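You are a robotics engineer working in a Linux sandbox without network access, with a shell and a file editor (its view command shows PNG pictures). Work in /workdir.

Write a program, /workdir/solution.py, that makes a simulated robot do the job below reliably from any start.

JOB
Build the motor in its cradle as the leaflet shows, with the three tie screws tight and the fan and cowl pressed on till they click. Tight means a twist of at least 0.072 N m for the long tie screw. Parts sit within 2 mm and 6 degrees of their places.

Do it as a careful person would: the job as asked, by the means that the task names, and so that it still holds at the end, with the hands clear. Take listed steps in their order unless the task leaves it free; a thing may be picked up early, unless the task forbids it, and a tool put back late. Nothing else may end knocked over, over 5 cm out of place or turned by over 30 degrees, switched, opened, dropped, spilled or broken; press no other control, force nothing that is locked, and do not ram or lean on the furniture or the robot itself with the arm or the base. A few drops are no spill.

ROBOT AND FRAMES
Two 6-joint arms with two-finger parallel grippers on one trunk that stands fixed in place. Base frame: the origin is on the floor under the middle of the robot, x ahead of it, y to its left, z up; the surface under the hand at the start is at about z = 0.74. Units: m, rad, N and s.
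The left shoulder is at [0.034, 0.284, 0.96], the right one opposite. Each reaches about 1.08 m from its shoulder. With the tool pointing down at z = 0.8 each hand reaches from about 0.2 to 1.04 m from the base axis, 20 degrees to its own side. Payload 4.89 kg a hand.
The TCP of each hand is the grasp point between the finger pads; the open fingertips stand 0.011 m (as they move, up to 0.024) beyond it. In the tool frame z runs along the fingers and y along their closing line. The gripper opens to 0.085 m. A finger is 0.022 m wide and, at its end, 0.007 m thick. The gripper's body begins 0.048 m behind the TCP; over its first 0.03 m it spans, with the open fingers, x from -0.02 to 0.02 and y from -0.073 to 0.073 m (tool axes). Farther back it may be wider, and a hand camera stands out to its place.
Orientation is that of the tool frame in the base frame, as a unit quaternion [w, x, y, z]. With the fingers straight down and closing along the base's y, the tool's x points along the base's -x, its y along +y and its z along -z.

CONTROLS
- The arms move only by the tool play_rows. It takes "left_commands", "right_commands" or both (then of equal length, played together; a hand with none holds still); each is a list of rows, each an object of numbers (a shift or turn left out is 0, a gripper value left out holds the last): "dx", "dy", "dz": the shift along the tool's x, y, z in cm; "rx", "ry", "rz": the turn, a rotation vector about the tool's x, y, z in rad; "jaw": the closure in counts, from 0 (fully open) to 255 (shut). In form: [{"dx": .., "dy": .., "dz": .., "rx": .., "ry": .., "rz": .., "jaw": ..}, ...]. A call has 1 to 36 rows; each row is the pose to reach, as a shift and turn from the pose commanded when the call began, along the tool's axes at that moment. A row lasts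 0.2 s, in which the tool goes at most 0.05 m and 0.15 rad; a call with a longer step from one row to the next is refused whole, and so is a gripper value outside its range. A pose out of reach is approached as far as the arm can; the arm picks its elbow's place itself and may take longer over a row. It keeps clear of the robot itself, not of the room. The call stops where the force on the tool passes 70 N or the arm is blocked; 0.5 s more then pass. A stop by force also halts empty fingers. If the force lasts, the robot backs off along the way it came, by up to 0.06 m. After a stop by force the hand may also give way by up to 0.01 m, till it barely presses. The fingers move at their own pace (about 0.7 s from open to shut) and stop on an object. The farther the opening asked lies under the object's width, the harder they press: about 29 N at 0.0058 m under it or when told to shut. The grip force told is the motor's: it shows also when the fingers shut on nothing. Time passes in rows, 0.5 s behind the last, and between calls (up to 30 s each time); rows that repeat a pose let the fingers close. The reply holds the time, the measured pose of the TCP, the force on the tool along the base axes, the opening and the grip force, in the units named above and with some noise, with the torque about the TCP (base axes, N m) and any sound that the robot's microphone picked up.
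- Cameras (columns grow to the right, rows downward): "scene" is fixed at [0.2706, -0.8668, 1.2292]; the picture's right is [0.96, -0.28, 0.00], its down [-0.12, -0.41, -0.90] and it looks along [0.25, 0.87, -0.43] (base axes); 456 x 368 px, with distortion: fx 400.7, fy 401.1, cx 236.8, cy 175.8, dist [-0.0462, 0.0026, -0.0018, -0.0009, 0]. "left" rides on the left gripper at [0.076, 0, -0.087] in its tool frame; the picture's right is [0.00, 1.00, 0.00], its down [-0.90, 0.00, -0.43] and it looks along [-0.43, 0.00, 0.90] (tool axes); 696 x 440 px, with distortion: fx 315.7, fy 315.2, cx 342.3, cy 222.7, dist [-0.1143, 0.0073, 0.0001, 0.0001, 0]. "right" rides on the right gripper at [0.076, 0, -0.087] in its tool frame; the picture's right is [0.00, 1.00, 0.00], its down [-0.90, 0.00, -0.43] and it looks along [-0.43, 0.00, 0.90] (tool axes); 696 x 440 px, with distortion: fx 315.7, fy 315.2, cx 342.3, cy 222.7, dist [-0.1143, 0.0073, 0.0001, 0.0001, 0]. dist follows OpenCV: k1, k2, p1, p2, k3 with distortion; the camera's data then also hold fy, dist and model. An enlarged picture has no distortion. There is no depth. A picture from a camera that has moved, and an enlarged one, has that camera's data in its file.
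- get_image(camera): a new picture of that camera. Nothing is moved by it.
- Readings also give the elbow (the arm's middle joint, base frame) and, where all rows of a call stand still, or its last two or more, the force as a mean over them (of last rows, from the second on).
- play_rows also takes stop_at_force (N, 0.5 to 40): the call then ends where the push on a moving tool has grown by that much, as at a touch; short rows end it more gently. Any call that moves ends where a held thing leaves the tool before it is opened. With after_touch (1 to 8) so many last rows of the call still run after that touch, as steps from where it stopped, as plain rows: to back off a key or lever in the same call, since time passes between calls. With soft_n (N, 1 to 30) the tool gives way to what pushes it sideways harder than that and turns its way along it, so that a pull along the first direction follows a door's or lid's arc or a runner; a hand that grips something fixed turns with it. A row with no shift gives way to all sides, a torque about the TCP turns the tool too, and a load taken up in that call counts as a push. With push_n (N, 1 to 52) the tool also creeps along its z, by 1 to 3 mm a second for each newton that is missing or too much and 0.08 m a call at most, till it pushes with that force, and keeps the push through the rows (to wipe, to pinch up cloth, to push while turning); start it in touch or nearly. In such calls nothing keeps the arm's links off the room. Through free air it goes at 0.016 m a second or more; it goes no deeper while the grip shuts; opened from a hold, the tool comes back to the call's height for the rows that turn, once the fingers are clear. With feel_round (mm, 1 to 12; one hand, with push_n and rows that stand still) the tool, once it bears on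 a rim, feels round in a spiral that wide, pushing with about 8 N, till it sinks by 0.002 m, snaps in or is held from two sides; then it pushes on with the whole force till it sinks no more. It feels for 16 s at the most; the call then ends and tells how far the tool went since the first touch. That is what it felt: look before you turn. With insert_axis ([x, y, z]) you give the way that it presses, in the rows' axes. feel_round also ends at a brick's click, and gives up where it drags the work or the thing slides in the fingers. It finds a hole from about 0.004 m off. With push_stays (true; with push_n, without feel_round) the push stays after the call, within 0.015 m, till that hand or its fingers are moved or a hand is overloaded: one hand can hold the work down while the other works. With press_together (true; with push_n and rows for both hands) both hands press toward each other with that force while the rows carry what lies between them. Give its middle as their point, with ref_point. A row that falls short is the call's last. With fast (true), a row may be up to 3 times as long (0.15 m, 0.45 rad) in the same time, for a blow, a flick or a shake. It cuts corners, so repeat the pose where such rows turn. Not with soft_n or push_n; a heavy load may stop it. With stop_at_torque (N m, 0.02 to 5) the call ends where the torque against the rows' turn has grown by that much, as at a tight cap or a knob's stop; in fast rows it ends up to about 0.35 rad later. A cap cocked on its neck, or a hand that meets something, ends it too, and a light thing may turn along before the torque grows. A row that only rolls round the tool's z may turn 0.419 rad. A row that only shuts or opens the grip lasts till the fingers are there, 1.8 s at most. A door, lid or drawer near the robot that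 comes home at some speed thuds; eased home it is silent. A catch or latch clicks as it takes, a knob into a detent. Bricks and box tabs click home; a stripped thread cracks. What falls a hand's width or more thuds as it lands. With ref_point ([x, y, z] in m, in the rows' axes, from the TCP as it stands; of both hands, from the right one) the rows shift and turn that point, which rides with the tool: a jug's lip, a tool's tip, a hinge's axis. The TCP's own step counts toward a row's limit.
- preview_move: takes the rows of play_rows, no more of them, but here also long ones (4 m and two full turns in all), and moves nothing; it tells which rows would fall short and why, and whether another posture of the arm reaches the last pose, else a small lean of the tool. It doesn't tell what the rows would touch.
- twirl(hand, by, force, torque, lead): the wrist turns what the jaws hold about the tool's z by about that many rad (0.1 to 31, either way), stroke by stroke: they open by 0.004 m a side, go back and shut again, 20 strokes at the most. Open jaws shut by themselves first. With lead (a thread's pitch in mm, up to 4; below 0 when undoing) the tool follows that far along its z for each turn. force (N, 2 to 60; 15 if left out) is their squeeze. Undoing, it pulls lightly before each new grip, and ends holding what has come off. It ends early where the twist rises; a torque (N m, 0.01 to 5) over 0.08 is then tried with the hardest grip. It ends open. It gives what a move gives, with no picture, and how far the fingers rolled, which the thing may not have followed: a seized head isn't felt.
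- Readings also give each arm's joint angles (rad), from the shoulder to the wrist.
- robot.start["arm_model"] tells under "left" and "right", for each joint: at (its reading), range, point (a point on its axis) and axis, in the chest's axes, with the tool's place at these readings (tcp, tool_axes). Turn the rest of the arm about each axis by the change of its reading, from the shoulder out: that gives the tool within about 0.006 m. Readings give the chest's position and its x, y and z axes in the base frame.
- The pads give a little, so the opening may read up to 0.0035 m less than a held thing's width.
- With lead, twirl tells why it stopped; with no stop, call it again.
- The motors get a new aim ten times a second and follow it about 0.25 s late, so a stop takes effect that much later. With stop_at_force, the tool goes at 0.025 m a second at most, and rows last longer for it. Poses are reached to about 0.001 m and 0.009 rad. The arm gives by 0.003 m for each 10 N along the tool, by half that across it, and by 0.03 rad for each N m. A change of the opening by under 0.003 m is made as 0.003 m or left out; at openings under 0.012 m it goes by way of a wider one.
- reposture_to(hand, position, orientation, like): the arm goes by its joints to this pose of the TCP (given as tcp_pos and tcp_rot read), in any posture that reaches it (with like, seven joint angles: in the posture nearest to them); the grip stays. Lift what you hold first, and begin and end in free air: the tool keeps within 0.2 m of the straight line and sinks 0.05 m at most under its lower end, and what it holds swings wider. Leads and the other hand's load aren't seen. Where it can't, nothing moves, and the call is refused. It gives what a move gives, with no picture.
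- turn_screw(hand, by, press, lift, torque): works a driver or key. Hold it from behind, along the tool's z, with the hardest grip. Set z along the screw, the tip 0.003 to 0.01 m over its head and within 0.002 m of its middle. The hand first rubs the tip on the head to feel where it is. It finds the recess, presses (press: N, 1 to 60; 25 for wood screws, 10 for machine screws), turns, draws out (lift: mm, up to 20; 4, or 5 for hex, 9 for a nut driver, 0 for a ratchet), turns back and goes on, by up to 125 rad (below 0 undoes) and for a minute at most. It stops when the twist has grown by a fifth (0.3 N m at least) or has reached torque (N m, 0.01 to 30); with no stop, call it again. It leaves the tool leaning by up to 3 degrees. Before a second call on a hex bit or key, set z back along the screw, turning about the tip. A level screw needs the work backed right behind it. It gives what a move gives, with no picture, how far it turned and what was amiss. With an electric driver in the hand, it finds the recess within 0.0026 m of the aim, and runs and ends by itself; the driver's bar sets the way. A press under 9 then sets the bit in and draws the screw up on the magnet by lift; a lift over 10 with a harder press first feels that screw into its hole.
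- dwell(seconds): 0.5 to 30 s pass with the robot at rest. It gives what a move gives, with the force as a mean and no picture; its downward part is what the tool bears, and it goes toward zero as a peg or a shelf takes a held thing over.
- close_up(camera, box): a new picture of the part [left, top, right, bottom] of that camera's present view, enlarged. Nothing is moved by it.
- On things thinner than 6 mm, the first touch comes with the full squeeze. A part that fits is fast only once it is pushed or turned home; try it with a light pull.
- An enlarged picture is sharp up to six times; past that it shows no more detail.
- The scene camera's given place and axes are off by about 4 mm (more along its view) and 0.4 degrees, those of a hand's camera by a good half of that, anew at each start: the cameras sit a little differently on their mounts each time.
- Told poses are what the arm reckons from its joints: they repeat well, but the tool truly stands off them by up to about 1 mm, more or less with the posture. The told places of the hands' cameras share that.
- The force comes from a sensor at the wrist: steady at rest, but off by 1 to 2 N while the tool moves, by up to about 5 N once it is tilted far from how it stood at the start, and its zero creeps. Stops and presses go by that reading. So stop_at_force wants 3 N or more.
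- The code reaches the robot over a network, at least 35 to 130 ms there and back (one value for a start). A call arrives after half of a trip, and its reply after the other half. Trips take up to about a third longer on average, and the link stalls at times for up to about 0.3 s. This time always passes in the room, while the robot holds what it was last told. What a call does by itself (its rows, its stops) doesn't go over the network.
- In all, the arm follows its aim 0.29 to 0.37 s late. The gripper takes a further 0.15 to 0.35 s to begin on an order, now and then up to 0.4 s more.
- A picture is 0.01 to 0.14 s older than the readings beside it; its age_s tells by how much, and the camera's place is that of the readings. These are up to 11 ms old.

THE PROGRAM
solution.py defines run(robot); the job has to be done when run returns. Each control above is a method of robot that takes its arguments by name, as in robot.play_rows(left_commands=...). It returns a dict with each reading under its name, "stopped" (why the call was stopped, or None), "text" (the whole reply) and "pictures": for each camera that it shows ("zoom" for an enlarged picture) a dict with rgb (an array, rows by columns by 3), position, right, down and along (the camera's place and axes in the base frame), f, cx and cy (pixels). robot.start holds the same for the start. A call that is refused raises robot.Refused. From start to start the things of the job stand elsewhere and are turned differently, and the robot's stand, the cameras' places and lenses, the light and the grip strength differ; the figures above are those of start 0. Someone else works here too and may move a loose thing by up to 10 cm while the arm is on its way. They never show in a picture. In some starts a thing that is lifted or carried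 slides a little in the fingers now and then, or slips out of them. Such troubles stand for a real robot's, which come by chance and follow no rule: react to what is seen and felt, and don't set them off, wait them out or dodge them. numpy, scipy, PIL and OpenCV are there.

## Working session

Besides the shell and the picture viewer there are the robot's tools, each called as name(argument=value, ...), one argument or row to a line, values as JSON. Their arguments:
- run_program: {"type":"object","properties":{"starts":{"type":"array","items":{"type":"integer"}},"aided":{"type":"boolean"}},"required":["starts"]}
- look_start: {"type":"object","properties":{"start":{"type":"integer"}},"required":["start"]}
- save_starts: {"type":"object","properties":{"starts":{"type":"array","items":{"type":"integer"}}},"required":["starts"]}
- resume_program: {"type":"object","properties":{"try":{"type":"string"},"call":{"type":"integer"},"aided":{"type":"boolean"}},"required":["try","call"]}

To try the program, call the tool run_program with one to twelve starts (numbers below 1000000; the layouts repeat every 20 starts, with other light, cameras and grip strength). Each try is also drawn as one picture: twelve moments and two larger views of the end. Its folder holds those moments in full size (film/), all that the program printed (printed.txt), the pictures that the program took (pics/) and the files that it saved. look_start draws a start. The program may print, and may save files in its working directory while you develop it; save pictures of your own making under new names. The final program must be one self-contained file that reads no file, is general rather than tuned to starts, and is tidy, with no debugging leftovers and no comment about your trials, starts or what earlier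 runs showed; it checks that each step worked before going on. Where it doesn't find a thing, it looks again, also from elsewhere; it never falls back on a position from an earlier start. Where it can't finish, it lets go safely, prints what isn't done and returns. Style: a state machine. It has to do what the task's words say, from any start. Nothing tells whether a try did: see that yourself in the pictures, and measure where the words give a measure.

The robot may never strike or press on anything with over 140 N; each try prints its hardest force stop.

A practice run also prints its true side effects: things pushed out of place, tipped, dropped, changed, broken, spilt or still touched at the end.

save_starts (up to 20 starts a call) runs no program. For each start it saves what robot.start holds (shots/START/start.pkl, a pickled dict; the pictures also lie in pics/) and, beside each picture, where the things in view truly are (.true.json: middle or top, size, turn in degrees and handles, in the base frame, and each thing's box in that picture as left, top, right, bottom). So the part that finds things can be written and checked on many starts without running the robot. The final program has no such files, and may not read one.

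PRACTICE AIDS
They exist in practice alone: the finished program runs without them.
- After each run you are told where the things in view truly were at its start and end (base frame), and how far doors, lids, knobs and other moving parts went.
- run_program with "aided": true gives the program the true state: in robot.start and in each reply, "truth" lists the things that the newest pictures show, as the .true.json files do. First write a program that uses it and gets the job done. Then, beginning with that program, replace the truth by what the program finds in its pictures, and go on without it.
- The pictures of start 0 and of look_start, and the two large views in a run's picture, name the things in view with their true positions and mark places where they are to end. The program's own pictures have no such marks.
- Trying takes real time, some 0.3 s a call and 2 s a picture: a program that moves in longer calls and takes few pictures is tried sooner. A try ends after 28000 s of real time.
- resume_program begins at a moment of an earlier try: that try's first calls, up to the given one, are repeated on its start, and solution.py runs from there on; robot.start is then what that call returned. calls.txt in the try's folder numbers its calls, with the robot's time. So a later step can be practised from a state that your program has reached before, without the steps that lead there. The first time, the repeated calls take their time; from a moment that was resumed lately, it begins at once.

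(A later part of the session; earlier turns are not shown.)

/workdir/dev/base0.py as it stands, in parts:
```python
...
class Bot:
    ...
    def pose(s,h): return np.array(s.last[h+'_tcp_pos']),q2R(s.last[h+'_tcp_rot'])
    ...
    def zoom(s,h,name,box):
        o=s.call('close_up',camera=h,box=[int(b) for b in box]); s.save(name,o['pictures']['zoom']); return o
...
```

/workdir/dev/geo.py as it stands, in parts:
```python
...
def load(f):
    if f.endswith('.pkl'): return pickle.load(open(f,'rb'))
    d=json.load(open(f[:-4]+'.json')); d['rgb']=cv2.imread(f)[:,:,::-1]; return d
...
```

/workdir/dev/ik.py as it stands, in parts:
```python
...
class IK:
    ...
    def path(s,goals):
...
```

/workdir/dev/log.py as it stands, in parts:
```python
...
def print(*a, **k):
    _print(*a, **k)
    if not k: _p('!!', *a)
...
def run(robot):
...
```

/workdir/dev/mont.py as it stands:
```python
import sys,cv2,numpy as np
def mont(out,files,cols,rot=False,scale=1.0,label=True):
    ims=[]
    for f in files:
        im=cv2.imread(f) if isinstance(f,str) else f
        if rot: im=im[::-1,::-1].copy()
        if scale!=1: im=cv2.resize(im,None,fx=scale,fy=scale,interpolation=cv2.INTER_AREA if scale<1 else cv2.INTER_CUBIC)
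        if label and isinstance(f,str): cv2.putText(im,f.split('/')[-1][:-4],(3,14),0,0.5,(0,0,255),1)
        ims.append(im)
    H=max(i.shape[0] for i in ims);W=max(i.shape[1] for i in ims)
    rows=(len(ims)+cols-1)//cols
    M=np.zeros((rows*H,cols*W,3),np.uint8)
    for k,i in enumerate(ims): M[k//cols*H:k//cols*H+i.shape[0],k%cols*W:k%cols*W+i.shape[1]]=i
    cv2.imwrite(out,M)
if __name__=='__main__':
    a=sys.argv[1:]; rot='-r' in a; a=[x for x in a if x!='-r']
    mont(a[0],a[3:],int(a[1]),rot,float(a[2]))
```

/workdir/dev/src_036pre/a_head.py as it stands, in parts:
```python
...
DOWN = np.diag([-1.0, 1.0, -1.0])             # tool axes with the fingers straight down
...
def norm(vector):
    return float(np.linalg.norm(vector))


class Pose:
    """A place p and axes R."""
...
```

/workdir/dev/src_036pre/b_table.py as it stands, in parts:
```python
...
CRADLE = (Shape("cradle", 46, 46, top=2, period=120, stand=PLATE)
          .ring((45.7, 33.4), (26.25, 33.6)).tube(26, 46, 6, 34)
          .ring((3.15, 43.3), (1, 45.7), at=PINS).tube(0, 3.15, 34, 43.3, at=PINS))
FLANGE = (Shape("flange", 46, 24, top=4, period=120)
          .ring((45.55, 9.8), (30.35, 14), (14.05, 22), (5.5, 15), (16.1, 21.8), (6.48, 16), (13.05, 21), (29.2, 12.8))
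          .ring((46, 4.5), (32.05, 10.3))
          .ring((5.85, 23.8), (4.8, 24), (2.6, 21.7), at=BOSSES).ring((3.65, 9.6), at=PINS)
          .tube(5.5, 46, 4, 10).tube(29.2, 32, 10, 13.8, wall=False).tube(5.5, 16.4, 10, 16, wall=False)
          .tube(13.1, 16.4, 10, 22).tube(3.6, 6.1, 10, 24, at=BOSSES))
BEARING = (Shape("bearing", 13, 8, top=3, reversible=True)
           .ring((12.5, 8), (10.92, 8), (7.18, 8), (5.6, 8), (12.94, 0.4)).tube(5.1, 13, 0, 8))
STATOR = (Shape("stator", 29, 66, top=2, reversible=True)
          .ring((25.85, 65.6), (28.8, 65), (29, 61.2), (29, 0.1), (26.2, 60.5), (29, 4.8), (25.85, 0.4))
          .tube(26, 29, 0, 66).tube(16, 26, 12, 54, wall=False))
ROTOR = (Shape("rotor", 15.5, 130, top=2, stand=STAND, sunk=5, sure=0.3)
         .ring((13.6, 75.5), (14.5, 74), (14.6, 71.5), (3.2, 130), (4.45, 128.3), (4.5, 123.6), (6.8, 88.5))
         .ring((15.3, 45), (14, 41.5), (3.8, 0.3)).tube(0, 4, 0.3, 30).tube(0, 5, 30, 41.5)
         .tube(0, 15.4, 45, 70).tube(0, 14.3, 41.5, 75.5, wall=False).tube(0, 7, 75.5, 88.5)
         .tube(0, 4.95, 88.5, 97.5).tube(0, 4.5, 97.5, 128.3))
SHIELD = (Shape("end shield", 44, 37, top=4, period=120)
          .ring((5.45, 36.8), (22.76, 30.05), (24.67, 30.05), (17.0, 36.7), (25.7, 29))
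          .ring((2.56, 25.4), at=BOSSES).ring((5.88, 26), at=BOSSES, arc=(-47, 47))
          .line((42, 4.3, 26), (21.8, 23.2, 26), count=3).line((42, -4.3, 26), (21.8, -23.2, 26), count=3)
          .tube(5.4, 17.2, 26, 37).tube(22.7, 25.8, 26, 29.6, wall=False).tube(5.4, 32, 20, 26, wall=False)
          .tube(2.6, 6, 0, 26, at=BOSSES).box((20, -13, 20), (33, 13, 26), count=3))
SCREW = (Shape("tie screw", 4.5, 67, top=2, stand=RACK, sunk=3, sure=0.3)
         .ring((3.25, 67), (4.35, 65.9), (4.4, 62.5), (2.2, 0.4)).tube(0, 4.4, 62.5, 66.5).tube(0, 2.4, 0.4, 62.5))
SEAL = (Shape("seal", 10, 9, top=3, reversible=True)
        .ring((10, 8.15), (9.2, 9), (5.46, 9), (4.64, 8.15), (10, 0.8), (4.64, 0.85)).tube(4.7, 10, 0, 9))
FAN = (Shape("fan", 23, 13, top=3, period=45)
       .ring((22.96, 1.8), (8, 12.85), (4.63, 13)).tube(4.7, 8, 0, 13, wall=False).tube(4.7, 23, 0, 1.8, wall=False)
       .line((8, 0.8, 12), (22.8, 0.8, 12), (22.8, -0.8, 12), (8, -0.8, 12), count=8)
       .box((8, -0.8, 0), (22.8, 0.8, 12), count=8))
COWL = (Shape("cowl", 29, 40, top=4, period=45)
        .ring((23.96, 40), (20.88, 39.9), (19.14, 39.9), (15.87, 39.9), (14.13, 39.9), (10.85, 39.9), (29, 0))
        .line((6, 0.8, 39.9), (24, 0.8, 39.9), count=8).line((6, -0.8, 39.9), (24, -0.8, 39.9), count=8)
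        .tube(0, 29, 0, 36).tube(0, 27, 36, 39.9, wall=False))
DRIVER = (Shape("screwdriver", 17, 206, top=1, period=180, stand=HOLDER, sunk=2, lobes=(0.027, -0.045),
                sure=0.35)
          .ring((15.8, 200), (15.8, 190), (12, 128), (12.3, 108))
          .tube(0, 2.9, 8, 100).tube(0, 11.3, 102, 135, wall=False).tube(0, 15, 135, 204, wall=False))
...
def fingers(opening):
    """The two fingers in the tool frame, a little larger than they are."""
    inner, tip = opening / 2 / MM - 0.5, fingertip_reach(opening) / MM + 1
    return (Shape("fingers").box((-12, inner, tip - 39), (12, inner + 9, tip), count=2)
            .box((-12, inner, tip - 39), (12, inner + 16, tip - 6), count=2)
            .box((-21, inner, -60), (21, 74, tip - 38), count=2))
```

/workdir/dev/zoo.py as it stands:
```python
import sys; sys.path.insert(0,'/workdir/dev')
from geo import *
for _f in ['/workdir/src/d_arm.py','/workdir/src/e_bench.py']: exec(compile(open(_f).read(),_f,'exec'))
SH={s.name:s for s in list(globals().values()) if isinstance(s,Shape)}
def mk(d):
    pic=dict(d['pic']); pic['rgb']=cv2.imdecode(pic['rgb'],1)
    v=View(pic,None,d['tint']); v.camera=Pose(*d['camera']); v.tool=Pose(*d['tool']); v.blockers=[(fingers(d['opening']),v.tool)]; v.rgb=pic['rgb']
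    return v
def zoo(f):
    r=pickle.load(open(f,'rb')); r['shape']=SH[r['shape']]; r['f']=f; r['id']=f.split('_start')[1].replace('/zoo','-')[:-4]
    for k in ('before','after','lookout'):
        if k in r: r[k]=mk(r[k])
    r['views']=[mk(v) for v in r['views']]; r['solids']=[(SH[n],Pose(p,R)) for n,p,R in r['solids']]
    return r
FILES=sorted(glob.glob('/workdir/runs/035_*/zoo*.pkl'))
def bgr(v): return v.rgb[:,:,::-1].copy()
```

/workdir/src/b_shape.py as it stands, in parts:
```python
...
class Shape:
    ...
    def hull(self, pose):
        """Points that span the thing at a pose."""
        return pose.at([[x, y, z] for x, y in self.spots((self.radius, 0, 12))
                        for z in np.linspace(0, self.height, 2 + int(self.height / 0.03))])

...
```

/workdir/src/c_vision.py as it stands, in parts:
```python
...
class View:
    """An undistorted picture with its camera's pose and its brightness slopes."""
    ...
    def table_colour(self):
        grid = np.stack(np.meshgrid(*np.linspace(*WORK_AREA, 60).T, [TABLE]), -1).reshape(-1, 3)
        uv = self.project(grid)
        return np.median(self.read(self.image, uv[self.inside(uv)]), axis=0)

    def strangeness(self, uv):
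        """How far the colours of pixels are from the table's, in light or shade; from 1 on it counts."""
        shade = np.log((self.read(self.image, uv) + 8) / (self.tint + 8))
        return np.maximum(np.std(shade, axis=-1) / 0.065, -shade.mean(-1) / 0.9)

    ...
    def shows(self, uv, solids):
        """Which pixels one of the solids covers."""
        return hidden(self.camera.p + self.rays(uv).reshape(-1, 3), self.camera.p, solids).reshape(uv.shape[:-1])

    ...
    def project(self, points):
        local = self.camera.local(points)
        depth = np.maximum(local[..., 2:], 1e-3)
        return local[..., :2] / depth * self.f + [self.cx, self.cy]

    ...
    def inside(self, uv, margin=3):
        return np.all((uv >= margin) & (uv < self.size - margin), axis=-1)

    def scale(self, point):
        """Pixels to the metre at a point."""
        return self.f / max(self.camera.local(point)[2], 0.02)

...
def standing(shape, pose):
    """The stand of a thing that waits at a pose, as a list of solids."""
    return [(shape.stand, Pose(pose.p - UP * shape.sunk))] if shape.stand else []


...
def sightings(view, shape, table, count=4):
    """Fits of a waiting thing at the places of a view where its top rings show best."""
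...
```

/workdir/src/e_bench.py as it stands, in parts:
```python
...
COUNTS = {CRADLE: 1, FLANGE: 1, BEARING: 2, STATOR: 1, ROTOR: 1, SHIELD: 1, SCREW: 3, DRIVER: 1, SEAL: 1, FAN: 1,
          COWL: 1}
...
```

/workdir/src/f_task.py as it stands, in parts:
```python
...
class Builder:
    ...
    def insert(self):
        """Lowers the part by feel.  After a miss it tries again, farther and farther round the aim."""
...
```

View /workdir/v/a.jpg

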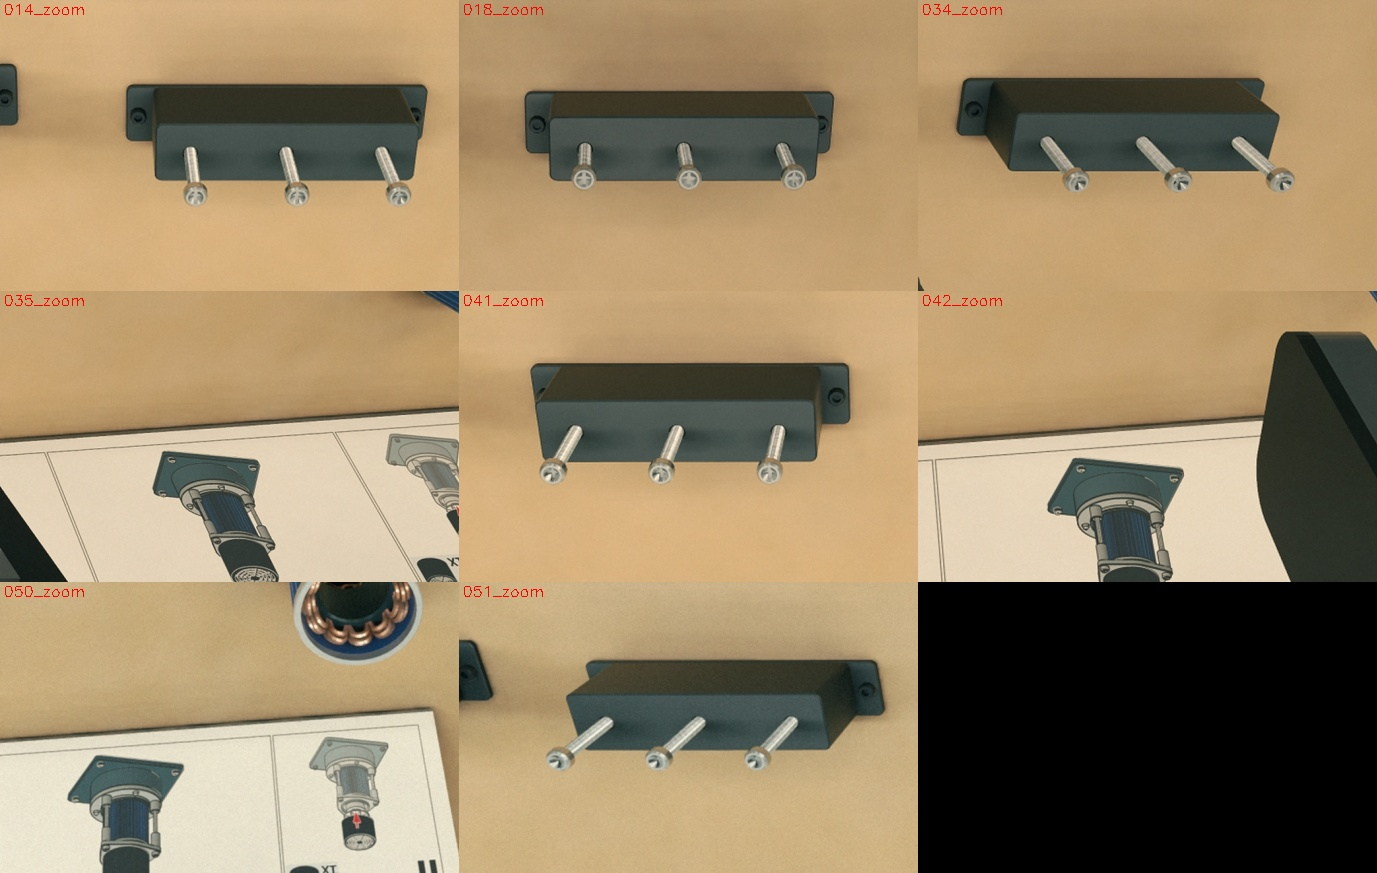

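```bash
cd /workdir && export OMP_NUM_THREADS=1; cat > dev/surv.py <<'E'
"""scores of all sightings in the survey pictures of earlier runs"""
import sys; sys.path.insert(0,'/workdir/dev')
from zoo import *
from multiprocessing import Pool
cv2.setNumThreads(1)
NAMES={'flange':FLANGE,'bearing':BEARING,'stator':STATOR,'rotor':ROTOR,'shield':SHIELD,'seal':SEAL,'screw':SCREW,'fan':FAN,'cowl':COWL,'screwdriver':DRIVER}
def parts(view,shape,pose):
    solids=[(shape,pose)]+standing(shape,pose)
    corners=view.project(np.vstack([s.hull(p) for s,p in solids])); pitch=(shape.stand or shape).radius/14*view.scale(pose.p)
    uv=np.stack(np.meshgrid(*(np.arange(a-7*pitch,b+7*pitch,pitch) for a,b in zip(corners.min(0),corners.max(0)))),-1)
    away=cv2.distanceTransform(np.uint8(~view.shows(uv,solids)),cv2.DIST_L2,3); seen=view.inside(uv)&~view.shows(uv,view.blockers); s=view.strangeness(uv)
    body,halo=away==0,(away>2.5)&(away<4.5)
    return [np.sum(body&seen&(s>t))/max(body.sum(),1) for t in (1.4,1.2,1.0,0.8)],[np.mean((s<t)[halo&seen].tolist() or [0]) for t in (1.4,1.0)]
def one(run):
    n=int(run.split('start')[1]); T=[(CRADLE,np.array([.455,.025]))]
    for c in ('scene',):
        t=json.load(open('/workdir/shots/%d/pics/000_%s.true.json'%(n,c))); t=t['things'] if isinstance(t,dict) else t
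        T+=[(NAMES[x['name'].split()[-1]],np.array(x['centre'][:2])) for x in t if x['name'].split()[-1] in NAMES]
    out=[]; tint={}
    for f in sorted(glob.glob(run+'/pics/*zoom.png')):
        d=load(f); v=View(d)
        if d['position'][2]<1.15: break
        side=d['position'][1]>0; kind='close' if v.f>450 else 'wide' if v.f>390 else 'over' if v.f<250 else 'close'
        if side not in tint: tint[side]=v.table_colour()
        v.tint=v.table_colour() if kind=='over' else tint[side]
        P=Pose(d['position'],DOWN)*Pose([-.076,0,.087]); v.blockers=[(fingers(.085),P)]
        for sh in COUNTS:
            if (kind=='wide' and sh in(SCREW,DRIVER)) or (kind=='over' and sh is SCREW): continue
            for fit in sightings(v,sh,.74,COUNTS[sh]+3):
                if fit.score>.35:
                    d_=[(norm(fit.pose.p[:2]-c),s) for s,c in T]; true=any(x<.012 and s is sh for x,s in d_); over=[s.name for x,s in d_ if x<.8*(s.radius+sh.radius)]
                    out.append(dict(run=run[14:],f=f[-12:-9],kind=kind,shape=sh.name,true=true,over=over,p=fit.pose.p[:2],score=fit.score,parts=parts(v,sh,fit.pose)))
    return out
if __name__=='__main__':
    R=[r for r in sorted(glob.glob('/workdir/runs/03[256]_start*')) if glob.glob(r+'/pics/*zoom.png')]
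    pickle.dump(sum(Pool(2).map(one,R,1),[]),open('/tmp/surv.pkl','wb'))
E
time python3 dev/surv.py; cat > /tmp/b.py <<'E'
import pickle,numpy as np,collections
D=pickle.load(open('/tmp/surv.pkl','rb'))
for name in sorted({d['shape'] for d in D}):
  print(name)
  for k,t in enumerate((1.4,1.2,1.0,0.8)):
    def w(d):
        c=d['parts'][0][k]; return d['score']*c*(0.85*c if name=='tie screw' else d['parts'][1][0])
    best=collections.defaultdict(float)
    for d in D:
        if d['shape']==name and d['true'] and d['score']>.42: key=(d['run'],round(d['p'][1]/.038+.3) if name=='tie screw' else 0); best[key]=max(best[key],w(d))
    free=sorted([w(d) for d in D if d['shape']==name and not d['true'] and not d['over'] and d['score']>.42])[::-1]
    ov=sorted([w(d) for d in D if d['shape']==name and not d['true'] and d['over'] and d['score']>.42])[::-1]
    print('   ',t,len(best),'true',np.round(sorted(best.values())[:4],2),'false free',np.round(free[:4],2),'over',np.round(ov[:3],2))
E
python3 /tmp/b.py
```

```text
bearing
    1.4 26 true [0.54 0.55 0.57 0.6 ] false free [0.24 0.19 0.15 0.15] over [0.35 0.35 0.26]
    1.2 26 true [0.55 0.56 0.58 0.6 ] false free [0.27 0.21 0.16 0.15] over [0.38 0.38 0.28]
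    1.0 26 true [0.56 0.56 0.6  0.6 ] false free [0.3  0.24 0.17 0.15] over [0.4 0.4 0.3]
    0.8 26 true [0.56 0.56 0.6  0.6 ] false free [0.33 0.27 0.18 0.15] over [0.42 0.42 0.35]
cowl
    1.4 26 true [0.41 0.45 0.45 0.46] false free [0.11 0.1  0.1  0.09] over [0.38 0.35 0.34]
    1.2 26 true [0.42 0.46 0.47 0.47] false free [0.11 0.1  0.1  0.09] over [0.38 0.35 0.34]
    1.0 26 true [0.42 0.46 0.48 0.48] false free [0.11 0.1  0.1  0.09] over [0.39 0.35 0.35]
    0.8 26 true [0.43 0.47 0.48 0.49] false free [0.11 0.1  0.1  0.09] over [0.39 0.35 0.35]
cradle
    1.4 26 true [0.52 0.53 0.54 0.55] false free [] over [0.36 0.36 0.29]
    1.2 26 true [0.52 0.53 0.54 0.55] false free [] over [0.37 0.37 0.3 ]
    1.0 26 true [0.52 0.53 0.54 0.55] false free [] over [0.38 0.38 0.31]
    0.8 26 true [0.52 0.53 0.54 0.55] false free [] over [0.38 0.38 0.32]
end shield
    1.4 26 true [0.6  0.62 0.63 0.63] false free [0.16 0.13 0.12 0.12] over [0.26 0.26 0.26]
    1.2 26 true [0.61 0.63 0.64 0.64] false free [0.16 0.14 0.12 0.12] over [0.27 0.26 0.26]
    1.0 26 true [0.61 0.63 0.64 0.64] false free [0.16 0.14 0.12 0.12] over [0.27 0.26 0.26]
    0.8 26 true [0.63 0.64 0.64 0.64] false free [0.16 0.14 0.12 0.12] over [0.27 0.26 0.26]
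fan
    1.4 26 true [0.52 0.57 0.59 0.59] false free [0.13 0.13 0.13 0.07] over [0.01 0.01 0.  ]
    1.2 26 true [0.6  0.61 0.62 0.64] false free [0.15 0.15 0.15 0.07] over [0.01 0.01 0.  ]
    1.0 26 true [0.61 0.62 0.65 0.66] false free [0.17 0.17 0.17 0.07] over [0.01 0.01 0.  ]
    0.8 26 true [0.61 0.62 0.65 0.66] false free [0.19 0.19 0.19 0.07] over [0.01 0.01 0.  ]
flange
    1.4 26 true [0.52 0.55 0.56 0.56] false free [] over []
    1.2 26 true [0.52 0.55 0.56 0.56] false free [] over []
    1.0 26 true [0.52 0.55 0.56 0.56] false free [] over []
    0.8 26 true [0.53 0.55 0.56 0.56] false free [] over []
rotor
    1.4 26 true [0.38 0.38 0.38 0.39] false free [0.12 0.12 0.11 0.11] over [0.17 0.13 0.12]
    1.2 26 true [0.39 0.4  0.4  0.4 ] false free [0.12 0.12 0.11 0.11] over [0.18 0.13 0.12]
    1.0 26 true [0.41 0.41 0.41 0.41] false free [0.12 0.12 0.11 0.11] over [0.2  0.13 0.13]
    0.8 26 true [0.41 0.42 0.42 0.42] false free [0.13 0.13 0.11 0.11] over [0.21 0.13 0.13]
screwdriver
    1.4 26 true [0.31 0.32 0.32 0.32] false free [0.31 0.29 0.29 0.29] over [0.36 0.34 0.29]
    1.2 26 true [0.34 0.35 0.36 0.36] false free [0.31 0.31 0.31 0.3 ] over [0.39 0.34 0.3 ]
    1.0 26 true [0.38 0.39 0.39 0.39] false free [0.32 0.31 0.31 0.3 ] over [0.41 0.35 0.3 ]
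    0.8 26 true [0.41 0.42 0.43 0.43] false free [0.32 0.32 0.32 0.31] over [0.43 0.36 0.31]
seal
    1.4 26 true [0.48 0.51 0.51 0.54] false free [0.31 0.26 0.19 0.18] over [0.44 0.41 0.36]
    1.2 26 true [0.53 0.54 0.56 0.57] false free [0.33 0.28 0.19 0.18] over [0.44 0.41 0.36]
    1.0 26 true [0.56 0.57 0.57 0.57] false free [0.35 0.31 0.19 0.18] over [0.44 0.41 0.36]
    0.8 26 true [0.57 0.57 0.57 0.58] false free [0.38 0.33 0.19 0.18] over [0.44 0.41 0.36]
stator
    1.4 26 true [0.46 0.46 0.53 0.56] false free [0.11 0.11] over [0.5  0.49 0.46]
    1.2 26 true [0.47 0.47 0.56 0.58] false free [0.11 0.11] over [0.53 0.51 0.46]
    1.0 26 true [0.49 0.49 0.59 0.61] false free [0.11 0.11] over [0.55 0.54 0.5 ]
    0.8 26 true [0.51 0.51 0.62 0.63] false free [0.12 0.12] over [0.57 0.56 0.52]
tie screw
    1.4 78 true [0.19 0.22 0.22 0.22] false free [0.59 0.23 0.2  0.17] over [0.67 0.61 0.6 ]
    1.2 78 true [0.21 0.23 0.24 0.26] false free [0.59 0.24 0.21 0.18] over [0.67 0.61 0.6 ]
    1.0 78 true [0.26 0.26 0.32 0.36] false free [0.59 0.25 0.23 0.18] over [0.67 0.61 0.61]
    0.8 78 true [0.35 0.36 0.4  0.42] false free [0.59 0.26 0.26 0.2 ] over [0.67 0.61 0.61]
real	8m57.755s
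user	17m14.319s
sys	0m4.225s
```

```bash
cd /workdir && cat > /tmp/b.py <<'E'
import pickle,numpy as np,collections
D=pickle.load(open('/tmp/surv.pkl','rb'))
ST=('tie screw','rotor','screwdriver')
def w(d):
    c=d['parts'][0][3 if d['shape'] in ST else 1]; return d['score']*c*(0.85*c if d['shape']=='tie screw' else d['parts'][1][0])
for d in D: d['w']=w(d)
F=[d for d in D if not d['true'] and d['score']>.42 and d['w']>.28]
for d in sorted(F,key=lambda d:(d['shape'],-d['w'])):
    # beaten by a true thing in the same picture?
    rivals=[e['w'] for e in D if e['run']==d['run'] and e['true'] and e['shape'] in d['over'] and np.linalg.norm(e['p']-d['p'])<.07 and e['f']<=d['f'] and e['score']>.42]
    if not rivals or max(rivals)<d['w']+.04: print(d['shape'],d['run'],d['f'],d['kind'],(d['p']*1000).round(),'s%.2f w%.2f'%(d['score'],d['w']),d['over'],np.round(max(rivals or [0]),2))
for name in ST:
  for kind in ('wide','over','close'):
    x=[d['w'] for d in D if d['shape']==name and d['true'] and d['kind']==kind and d['score']>.42]
    if x: print(name,kind,len(x),np.percentile(x,[0,10,50,100]).round(2))
E
python3 /tmp/b.py | head -70
```

```text
screwdriver 035_start1005 016 close [ 296. -301.] s0.55 w0.32 [] 0
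screwdriver 036_start0 012 close [ 335. -317.] s0.58 w0.32 [] 0
screwdriver 036_start1004 014 close [ 347. -298.] s0.58 w0.32 [] 0
screwdriver 036_start1007 012 close [ 330. -305.] s0.54 w0.31 [] 0
screwdriver 035_start1002 016 close [ 352. -291.] s0.57 w0.31 [] 0
screwdriver 036_start1006 015 close [ 333. -311.] s0.55 w0.31 [] 0
screwdriver 036_start4 015 close [ 344. -298.] s0.54 w0.29 [] 0
seal 036_start0 033 over [ 749. -481.] s0.45 w0.33 [] 0
seal 036_start4 038 over [ 747. -476.] s0.43 w0.28 [] 0
tie screw 036_start14 015 close [ 312. -168.] s0.79 w0.67 ['end shield'] 0.64
tie screw 036_start1002 005 close [389. 169.] s0.71 w0.60 ['flange'] 0.56
tie screw 035_start1002 005 close [389. 169.] s0.71 w0.60 ['flange'] 0.57
tie screw 036_start1007 012 close [ 221. -221.] s0.70 w0.59 [] 0
tie screw 035_start1005 005 close [353. 180.] s0.66 w0.56 ['flange'] 0.58
tie screw 036_start4 005 close [323. 202.] s0.65 w0.55 ['flange'] 0.55
tie screw 036_start1005 005 close [353. 180.] s0.65 w0.55 ['flange'] 0.58
tie screw 032_start0 005 close [347. 114.] s0.63 w0.53 ['flange'] 0.52
tie screw 032_start1 005 close [340. 114.] s0.62 w0.53 ['flange'] 0.56
tie screw 035_start0 005 close [347. 114.] s0.61 w0.52 ['flange'] 0.52
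tie screw 036_start0 005 close [346. 114.] s0.60 w0.51 ['flange'] 0.52
tie screw close 124 [0.   0.36 0.5  0.58]
rotor wide 26 [0.41 0.41 0.44 0.49]
rotor over 12 [0.37 0.4  0.41 0.45]
rotor close 28 [0.39 0.41 0.44 0.52]
screwdriver over 36 [0.38 0.41 0.46 0.55]
screwdriver close 10 [0.51 0.53 0.6  0.63]
```

```bash
cd /workdir && cat >> /tmp/b.py <<'E'
print('----')
T=[d for d in D if d['shape']=='tie screw' and d['true'] and d['score']>.42 and d['w']>.3]
print(np.percentile([d['parts'][1][0] for d in T],[0,5,25,50,100]).round(2),np.percentile([d['score'] for d in T],[0,5,25,50,100]).round(2),np.percentile([d['parts'][0][3] for d in T],[0,5,25,50,100]).round(2))
for d in sorted([d for d in F if d['shape']=='tie screw'],key=lambda d:-d['w']*d['parts'][1][0])[:14]: print(d['run'],d['f'],(d['p']*1000).round(),'s%.2f w%.2f a%.2f'%(d['score'],d['w'],d['parts'][1][0]),d['over'])
E
python3 /tmp/b.py | sed -n '/----/,$p'
```

```text
----
[0.5  0.5  0.61 0.73 0.87] [0.42 0.44 0.56 0.6  0.7 ] [0.82 0.96 0.99 0.99 1.  ]
036_start1004 014 [ 524. -299.] s0.53 w0.40 a0.73 ['screwdriver']
036_start1007 012 [ 430. -118.] s0.70 w0.53 a0.52 ['end shield']
035_start1002 016 [ 517. -297.] s0.50 w0.38 a0.68 ['screwdriver']
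036_start1004 014 [ 415. -118.] s0.70 w0.58 a0.45 ['end shield']
036_start1002 015 [ 517. -297.] s0.48 w0.36 a0.71 ['screwdriver']
036_start4 015 [ 410. -116.] s0.71 w0.60 a0.39 ['end shield']
036_start4 015 [ 375. -205.] s0.65 w0.30 a0.72 ['fan']
036_start0 039 [ 374. -156.] s0.65 w0.29 a0.68 ['fan']
035_start1006 005 [286. 118.] s0.54 w0.41 a0.48 ['flange']
036_start1006 005 [286. 118.] s0.52 w0.40 a0.48 ['flange']
035_start1002 016 [ 361. -124.] s0.72 w0.61 a0.30 ['end shield']
036_start1002 015 [ 361. -123.] s0.72 w0.61 a0.30 ['end shield']
036_start1007 012 [ 221. -221.] s0.70 w0.59 a0.31 []
036_start14 005 [568. 162.] s0.52 w0.42 a0.41 ['stator']
```

```bash
cd /workdir && grep -n "== grip seal" -A34 runs/036_start2/log.txt | head -36 | cut -c1-210; grep -h "seal score" runs/03[235]_start*/log.txt | grep -v measure | cut -c1-150; python3 - <<'E'
import sys; sys.path.insert(0,'/workdir/dev')
from mont import mont
import glob
mont('/workdir/v/a.jpg',glob.glob('/workdir/runs/036_start2/m056*jpg')+sorted(glob.glob('/workdir/runs/035_start10/*carry_seal.jpg'))[:1]+glob.glob('/workdir/runs/036_start2/m043*jpg')+glob.glob('/workdir/runs/036_start2/m055*jpg'),2)
E
```

```text
468:== grip seal  (call 318, t 616)
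469-  #319 t618 r play_rows n2  -> (292.2 -172.4 48.0) h-0.0 lean(-0.2 0.1) F[0.3, 0.3, 0.2] M[-0.04, 0.03, 0.0] w34.6 g0 
470-  #320 t620 r play_rows n6 {'stop_at_force': 6} -> (292.2 -172.2 27.1) h-0.0 lean(-0.2 0.1) F[0.3, 0.3, 0.1] M[-0.03, 0.04, 0.0] w34.6 g0 
471-     truth seal (292 -172 7) yaw -55.0 tilt 4
472-  #321 t622 r play_rows n1  -> (292.2 -172.2 27.1) h-0.0 lean(-0.2 0.1) F[0.1, 0.5, 0.5] M[-0.06, 0.02, 0.0] w18.7 g9 
473-     truth seal (292 -172 19) yaw -55.0 tilt 4
474-  #322 t623 r play_rows n3  -> (292.1 -172.2 38.4) h-0.0 lean(-0.2 0.1) F[0.1, 0.7, 0.3] M[-0.1, -0.01, 0.0] w18.7 g10 
475-    hold [-0.25 -0.83 26.56] (0.1 -0.0)
476-== carry seal  (call 322, t 623)
477-     truth seal (454 25 173) yaw -56.0 tilt 1
478-  #323 t628 r play_rows n18  -> (453.7 24.4 192.9) h-0.0 lean(-0.2 0.1) F[-0.8, -0.2, 0.2] M[0.01, -0.11, -0.01] w18.4 g9 
479-   fit m056 seal score 0.42 at (455.5 23.9 166.8) yaw -0.1 tilt (0.1 -0.1) moved [1.62 0.27 0.5 ] dyaw -0.0 <genexpr>
480-   fit m057 seal score 0.42 at (455.5 23.9 166.8) yaw -0.1 tilt (0.1 -0.1) moved [1.62 0.27 0.5 ] dyaw -0.0 <genexpr>
481-    hold [-1.88 -0.56 26.05] (0.1 -0.0)
482-== insert seal  (call 324, t 628)
483-     truth seal (453 24 165) yaw -56.0 tilt 1
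484-  #325 t629 r play_rows n2  -> (452.8 24.5 185.1) h-0.0 lean(-0.1 0.2) F[0.8, 0.0, 0.3] M[0.01, 0.11, 0.0] w18.4 g9 
485-     truth seal (453 25 149) yaw -56.0 tilt 4
486-  #326 t633 r play_rows n30 {'stop_at_force': 4} -> (452.4 24.7 169.2) h-0.0 lean(-0.2 0.1) F[0.2, -0.1, 0.6] M[0.01, 0.03, 0.0] w18.4 g9 stopped in row 14 (right hand): the force on the tool changed by as 
487-  #327 t635 r dwell n0 {'seconds': 0.5} -> (452.5 24.7 169.3) h-0.0 lean(-0.2 0.1) F[0.4, 0.0, 0.7] M[-0.01, 0.06, 0.0] w18.4 g9 
488-     truth seal (450 25 144) yaw -66.0 tilt 58
489-  #328 t636 r play_rows n1  -> (452.5 24.8 169.3) h-0.0 lean(0.0 -0.3) F[0.0, 0.2, 0.4] M[-0.04, 0.0, 0.01] w33.8 g0 
490-== press seal  (call 328, t 636)
491-     truth seal (449 25 143) yaw -69.0 tilt 63
492-  #329 t637 r play_rows n2  -> (454.4 24.2 182.8) h-0.0 lean(0.0 -0.3) F[0.3, 0.4, -0.2] M[-0.06, 0.04, 0.0] w33.8 g0 
493-  #330 t639 r play_rows n1  -> (454.4 24.2 182.8) h-0.0 lean(0.0 -0.3) F[0.4, 0.6, -0.2] M[-0.09, 0.06, 0.0] w13.0 g0 
494-  #331 t640 r play_rows n2  -> (454.4 24.2 182.8) h-0.0 lean(0.0 -0.3) F[0.3, 0.7, -0.2] M[-0.11, 0.03, 0.0] w13.0 g0 
495-     truth seal (450 25 142) yaw -74.0 tilt 72
496-  #332 t644 r play_rows n34 {'stop_at_force': 12} -> (454.0 25.2 173.0) h0.0 lean(-0.1 -0.3) F[-1.0, 0.4, 1.9] M[-0.09, 0.03, 0.02] w13.7 g2 stopped in row 17 (right hand): the force on the tool changed by 
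497-  #333 t646 r dwell n0 {'seconds': 0.5} -> (454.0 25.2 173.1) h0.0 lean(-0.1 -0.3) F[-1.0, -0.1, 1.4] M[-0.04, 0.04, 0.01] w13.7 g2 
498-     truth seal (445 22 134) yaw -86.0 tilt 90
499-  #334 t647 r play_rows n2  -> (454.3 24.4 181.9) h-0.0 lean(0.0 -0.3) F[0.2, 0.0, 0.4] M[0.01, 0.02, -0.01] w13.0 g0 
500-  #335 t653 r play_rows n35 {'stop_at_force': 18.0} -> (454.9 24.0 164.6) h-0.0 lean(0.1 -0.1) F[-0.1, -1.3, 5.5] M[-0.09, 0.12, 0.01] w13.3 g1 stopped in row 28 (right hand): the force on the tool changed 
501-  #336 t655 r dwell n0 {'seconds': 0.5} -> (454.8 24.2 164.9) h-0.0 lean(0.2 0.0) F[0.1, -1.3, 5.1] M[-0.06, 0.1, 0.01] w13.3 g1 
502-!! the seal doesn't sit home; trying again
--
   fit m071 seal score 0.51 at (457.2 25.2 166.4) yaw 0.0 tilt (0.2 0.1) moved [ 0.5   0.17 -0.15] dyaw -0.0 <genexpr>
   fit m072 seal score 0.55 at (458.2 25.2 165.1) yaw 0.0 tilt (-0.4 0.1) moved [ 1.52  0.16 -1.45] dyaw -0.0 <genexpr>
```

View /workdir/v/a.jpg

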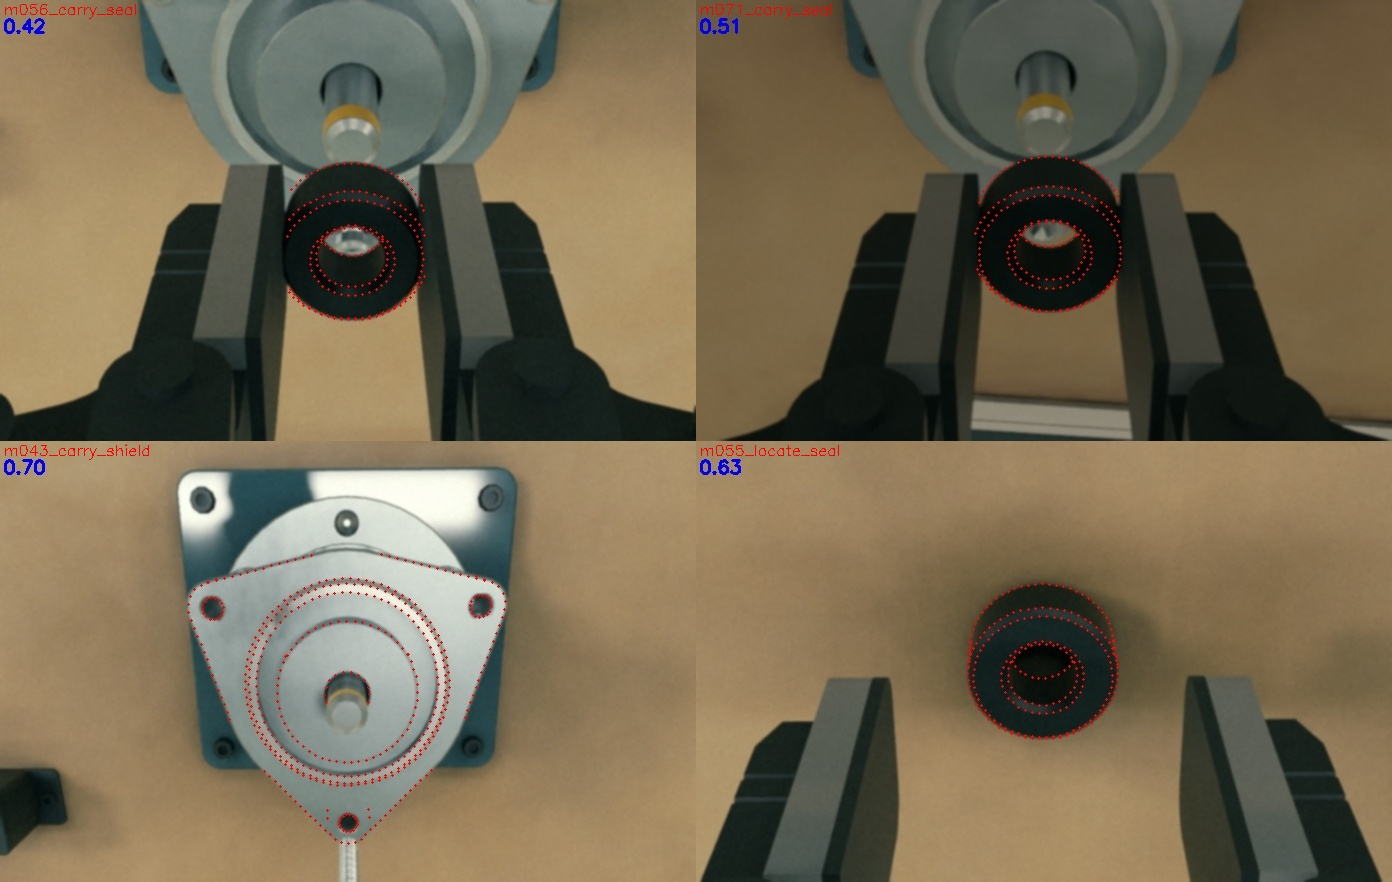

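```bash
cd /workdir && grep -n "== grip seal" -A30 runs/035_start10/log.txt | head -32 | cut -c1-200; grep -l "== insert seal" runs/*/log.txt
```

```text
598:== grip seal  (call 374, t 1135)
599-  #375 t1136 r play_rows n2  -> (310.9 -238.9 46.9) h0.2 lean(-0.1 -0.0) F[-0.8, 0.7, 0.0] M[-0.12, -0.13, 0.0] w33.9 g0 
600-  #376 t1138 r play_rows n6 {'stop_at_force': 6} -> (311.2 -239.0 26.5) h0.2 lean(-0.1 -0.0) F[-0.7, 0.7, -0.2] M[-0.11, -0.11, 0.01] w33.9 g0 
601-  #377 t1139 r play_rows n1  -> (311.2 -239.0 26.5) h-0.3 lean(-0.1 0.0) F[-0.6, 0.6, -0.2] M[-0.09, -0.09, 0.0] w19.2 g4 
602-     truth seal (310 -238 17) yaw -78.0 tilt 0
603-  #378 t1141 r play_rows n3  -> (311.5 -238.9 38.0) h-0.3 lean(-0.1 0.0) F[-0.4, 0.5, -0.9] M[-0.1, -0.07, -0.02] w19.2 g4 
604-    hold [ 0.32  0.08 26.45] (0.0 0.0)
605-== carry seal  (call 378, t 1141)
606-     truth seal (456 25 172) yaw -78.0 tilt 0
607-  #379 t1144 r play_rows n14  -> (457.1 25.0 193.0) h-0.3 lean(-0.1 -0.1) F[-0.6, -0.1, -0.7] M[0.01, -0.1, 0.0] w19.2 g5 
608-   fit m071 seal score 0.51 at (457.2 25.2 166.4) yaw 0.0 tilt (0.2 0.1) moved [ 0.5   0.17 -0.15] dyaw -0.0 <genexpr>
609-   fit m072 seal score 0.55 at (458.2 25.2 165.1) yaw 0.0 tilt (-0.4 0.1) moved [ 1.52  0.16 -1.45] dyaw -0.0 <genexpr>
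610-    hold [-0.18  0.25 26.6 ] (-0.1 -0.0)
611-== insert seal  (call 380, t 1144)
612-     truth seal (455 25 164) yaw -77.0 tilt 1
613-  #381 t1146 r play_rows n2  -> (456.6 24.8 184.9) h0.1 lean(0.3 0.0) F[-0.6, 0.4, -0.2] M[-0.06, -0.09, -0.01] w19.2 g4 
614-  #382 t1147 r play_rows n2  -> (455.8 24.6 184.8) h0.1 lean(0.3 0.0) F[-0.1, 0.6, -0.1] M[-0.1, -0.04, 0.0] w19.2 g4 
615-     truth seal (454 25 148) yaw -79.0 tilt 7
616-  #383 t1150 r play_rows n30 {'stop_at_force': 4} -> (455.6 24.6 168.3) h0.1 lean(0.2 0.0) F[0.0, 0.5, 0.0] M[-0.09, -0.01, 0.01] w18.9 g4 stopped in row 15 (right hand): the force on the tool cha
617-  #384 t1151 r dwell n0 {'seconds': 0.5} -> (455.7 24.6 168.5) h0.1 lean(0.3 0.0) F[-0.1, 0.3, -0.2] M[-0.05, -0.03, 0.01] w18.9 g4 
618-     truth seal (454 25 146) yaw -80.0 tilt 18
619-  #385 t1153 r play_rows n1  -> (455.7 24.6 168.5) h0.1 lean(0.3 0.0) F[0.1, 0.4, -0.2] M[-0.06, -0.01, 0.0] w33.6 g0 
620-== press seal  (call 385, t 1153)
621-  #386 t1154 r play_rows n2  -> (455.9 24.8 180.8) h0.1 lean(0.3 0.0) F[-0.6, 0.1, -0.8] M[-0.03, -0.11, -0.02] w33.6 g0 
622-  #387 t1155 r play_rows n1  -> (455.9 24.8 180.7) h0.1 lean(0.3 0.0) F[-0.4, 0.1, -1.0] M[-0.03, -0.08, -0.02] w12.8 g0 
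623-  #388 t1156 r play_rows n2  -> (455.9 24.8 180.7) h0.1 lean(0.3 0.0) F[-0.6, 0.0, -1.0] M[-0.01, -0.1, -0.01] w12.8 g0 
624-     truth seal (455 25 129) yaw -83.0 tilt 0
625-  #389 t1163 r play_rows n33 {'stop_at_force': 12} -> (456.1 24.6 156.6) h0.1 lean(-0.2 -0.1) F[-0.5, 0.3, 0.8] M[-0.1, -0.07, 0.01] w12.8 g0 stopped in row 32 (right hand): the force on the tool 
626-  #390 t1164 r dwell n0 {'seconds': 0.5} -> (456.1 24.6 156.7) h0.1 lean(-0.2 -0.1) F[-0.5, 0.3, 0.2] M[-0.07, -0.1, 0.0] w12.8 g0 
627-== check seal  (call 390, t 1164)
628-  #391 t1165 r play_rows n3  -> (456.3 24.6 202.5) h0.1 lean(-0.2 -0.1) F[-0.5, 0.3, -0.7] M[-0.05, -0.1, -0.01] w12.8 g0 
runs/030_start0/log.txt
runs/031_start0/log.txt
runs/035_start10/log.txt
runs/036_start2/log.txt
```

```bash
cd /workdir && for r in 030 031; do grep -n "== grip seal" -A60 runs/${r}_start0/log.txt | grep -v "preview\|hold" | awk '/== check seal/{exit}1' | cut -c1-170 | sed 's/play_rows//; s/M\[.*\] w/w/; s/stopped in row.*/STOP/' | head -42; done
```

```text
10:== grip seal  (call 235, t 418)
11-  #236 t420 r  n2  -> (423.9 -265.6 47.9) h-0.0 lean(0.0 0.1) F[-0.6, -0.3, -0.1] w34.0 g0 
12-  #237 t422 r  n6 {'stop_at_force': 6} -> (424.0 -266.4 26.4) h-0.0 lean(0.0 0.1) F[-0.2, -0.5, -0.3] w34.0 g0 
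13-  #238 t424 r  n1  -> (424.0 -266.4 26.3) h-0.0 lean(0.0 0.1) F[-0.1, 0.0, -0.3] w18.9 g0 STOP
14-  #239 t426 r  n1  -> (424.0 -266.4 26.3) h-0.0 lean(0.0 0.1) F[-0.3, -0.5, -0.3] w34.0 g0 
15-  #240 t427 r  n2  -> (424.4 -266.6 47.8) h-0.0 lean(0.0 0.1) F[-0.5, -0.2, -0.1] w34.0 g0 
16-!! the seal didn't come between the fingers; trying again
17-== choose seal  (call 240, t 427)
19-== locate seal  (call 241, t 427)
20-  #242 t428 r  n5  -> (423.9 -266.7 109.8) h-0.0 lean(0.0 0.1) F[-0.3, -0.4, -0.3] w34.0 g0 
21-   fit m003 seal score 0.82 at (424.0 -266.0 0.9) yaw 0.0 tilt (0.1 -0.0) moved [-0.14  0.11  0.  ] dyaw 0.0 measure
22-  #244 t430 r  n5  -> (424.2 -265.8 47.8) h-0.0 lean(0.0 0.1) F[-0.7, -0.4, 0.0] w34.0 g0 
23-   fit m004 seal score 0.65 at (424.2 -265.8 0.8) yaw 0.0 tilt (0.2 -0.0) moved [ 0.29  0.28 -0.  ] dyaw 0.0 measure
24:== grip seal  (call 245, t 430)
25-  #246 t432 r  n2  -> (424.1 -265.9 47.8) h-0.0 lean(0.0 0.1) F[-0.9, -0.2, -0.1] w34.0 g0 
26-  #247 t434 r  n6 {'stop_at_force': 6} -> (424.3 -266.0 27.0) h-0.0 lean(0.0 0.1) F[-0.7, -0.4, 0.2] w34.0 g0 
27-  #248 t435 r  n1  -> (424.3 -266.0 26.9) h-0.0 lean(0.0 0.1) F[-0.7, -0.5, 0.3] w18.9 g6 
28-  #249 t436 r  n3  -> (424.4 -266.0 36.7) h-0.0 lean(0.0 0.1) F[-0.2, 0.1, -0.1] w18.9 g6 
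30-== carry seal  (call 249, t 436)
32-  #251 t441 r  n16  -> (504.8 25.2 197.0) h-0.0 lean(0.0 0.1) F[-0.6, 0.0, 0.0] w18.9 g5 
33-   fit m006 rotor score 0.74 at (456.0 24.9 16.4) yaw 0.2 tilt (0.0 -0.0) moved [-0.05 -0.26  0.03] dyaw 0.0 measure
34-  #253 t443 r  n5  -> (455.3 24.8 180.1) h0.0 lean(-0.3 -0.1) F[-0.5, -0.7, 0.2] w18.9 g5 
37-== insert seal  (call 255, t 443)
38-  #256 t444 r  n2  -> (455.1 24.4 176.3) h0.0 lean(0.7 0.1) F[-0.6, -0.2, 0.4] w18.9 g5 
39-  #257 t446 r  n24 {'stop_at_force': 4} -> (455.3 24.5 169.8) h0.0 lean(0.7 0.1) F[-0.5, 0.0, 0.3] w18.9 g6 STOP
40-  #258 t447 r dwell n0 {'seconds': 0.5} -> (455.4 24.6 169.8) h0.0 lean(0.7 0.1) F[-0.5, 0.0, 0.2] w18.9 g6 
41-  #260 t449 r  n1  -> (455.3 24.6 169.8) h0.0 lean(0.7 0.1) F[-0.3, 0.1, 0.0] w34.3 g0 
42-== press seal  (call 260, t 449)
43-  #261 t450 r  n2  -> (455.6 25.4 182.0) h0.0 lean(0.2 0.2) F[-0.7, -0.5, 0.1] w34.3 g0 
44-  #262 t451 r  n1  -> (455.6 25.4 181.9) h-0.0 lean(0.1 -0.2) F[-0.4, -0.7, 0.0] w11.6 g0 
45-  #263 t459 r  n36 {'stop_at_force': 25} -> (455.9 25.8 156.6) h-0.0 lean(0.3 -0.5) F[-4.7, -3.4, 23.6] w11.6 g1 
46-  #264 t460 r  n3 {'stop_at_force': 25} -> (455.9 25.9 156.6) h-0.0 lean(0.3 -0.6) F[-5.5, -4.0, 28.0] w12.1 g2 
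47-  #265 t461 r dwell n0 {'seconds': 0.5} -> (455.9 25.9 156.6) h-0.0 lean(0.3 -0.6) F[-5.2, -4.0, 28.3] w12.1 g1 
10:== grip seal  (call 235, t 418)
11-  #236 t420 r  n2  -> (423.7 -266.1 47.5) h0.1 lean(0.0 -0.1) F[-0.4, -0.5, 0.0] w34.0 g0 
12-  #237 t422 r  n6 {'stop_at_force': 6} -> (423.9 -266.0 26.5) h0.1 lean(0.0 -0.1) F[-0.2, -0.4, 0.0] w34.0 g0 
13-  #238 t424 r  n1  -> (424.0 -266.0 26.6) h0.2 lean(0.0 -0.1) F[-0.2, -0.5, 0.1] w18.9 g7 
14-  #239 t425 r  n3  -> (424.1 -266.8 36.9) h0.1 lean(0.0 -0.1) F[-0.5, -0.2, -0.4] w18.9 g7 
16-== carry seal  (call 239, t 425)
18-  #241 t429 r  n16  -> (506.6 24.2 198.0) h0.2 lean(0.0 0.0) F[-0.9, 0.0, -0.4] w18.9 g7 
19-   fit m004 rotor score 0.75 at (456.0 24.7 16.4) yaw 0.2 tilt (0.0 -0.0) moved [-0.05 -0.53  0.02] dyaw 0.0 measure
20-  #243 t431 r  n5  -> (456.5 23.7 181.5) h0.1 lean(0.0 -0.1) F[-0.5, -0.5, 0.0] w18.9 g7 
23-== insert seal  (call 244, t 431)
24-  #245 t433 r  n2  -> (455.7 23.9 176.5) h-0.2 lean(-0.5 0.1) F[-0.5, -0.1, 0.1] w18.9 g7 
25-  #246 t434 r  n3  -> (455.7 23.8 174.3) h-0.2 lean(-0.5 0.1) F[-0.4, -0.2, 0.2] w18.9 g7 
26-  #247 t435 r  n3  -> (455.7 24.0 173.3) h-0.2 lean(-0.5 0.1) F[-0.7, -0.2, 0.4] w18.9 g7 
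27-  #249 t437 r  n3  -> (455.8 24.0 172.1) h-0.2 lean(-0.5 0.1) F[-0.5, -0.2, 0.4] w18.9 g6 
28-  #250 t438 r  n3  -> (455.7 23.9 170.1) h-0.2 lean(-0.5 0.1) F[-0.3, -0.2, 0.1] w18.9 g7 
29-  #252 t439 r  n3  -> (455.8 24.0 169.4) h-0.2 lean(-0.5 0.1) F[-0.3, -0.1, 0.6] w18.9 g7 
30-  #253 t441 r  n3  -> (456.0 24.1 168.5) h-0.2 lean(-0.5 0.1) F[0.1, 0.1, 2.8] w18.9 g7 
31-  #255 t442 r  n3  -> (456.4 24.5 168.4) h-0.3 lean(-0.3 0.1) F[-0.4, -0.1, 7.1] w18.9 g7 
32-  #256 t443 r  n3  -> (456.4 23.9 167.9) h-0.3 lean(-0.3 0.1) F[-0.4, 0.3, 7.7] w18.9 g6 
33-  #258 t445 r  n3  -> (456.5 24.0 166.2) h-0.2 lean(-0.3 0.2) F[-0.6, 0.2, 6.6] w18.9 g7 
34-  #259 t447 r  n3  -> (455.8 23.6 160.7) h-0.2 lean(-0.5 0.1) F[-0.5, -0.2, -0.2] w20.1 g12 
35-  #261 t448 r  n3  -> (455.8 23.5 160.1) h-0.2 lean(-0.5 0.1) F[-0.1, -0.1, 0.0] w20.1 g13 
36-  #262 t450 r  n3  -> (456.1 23.6 157.9) h-0.2 lean(-0.5 0.1) F[-0.3, 0.0, 0.0] w20.1 g13 
37-  #264 t451 r  n1  -> (456.1 23.6 157.9) h-0.2 lean(-0.5 0.1) F[-0.1, -0.4, 0.2] w34.3 g0 
38-== press seal  (call 264, t 451)
39-!! calls 264 t 450.9 todo ['seal']
```

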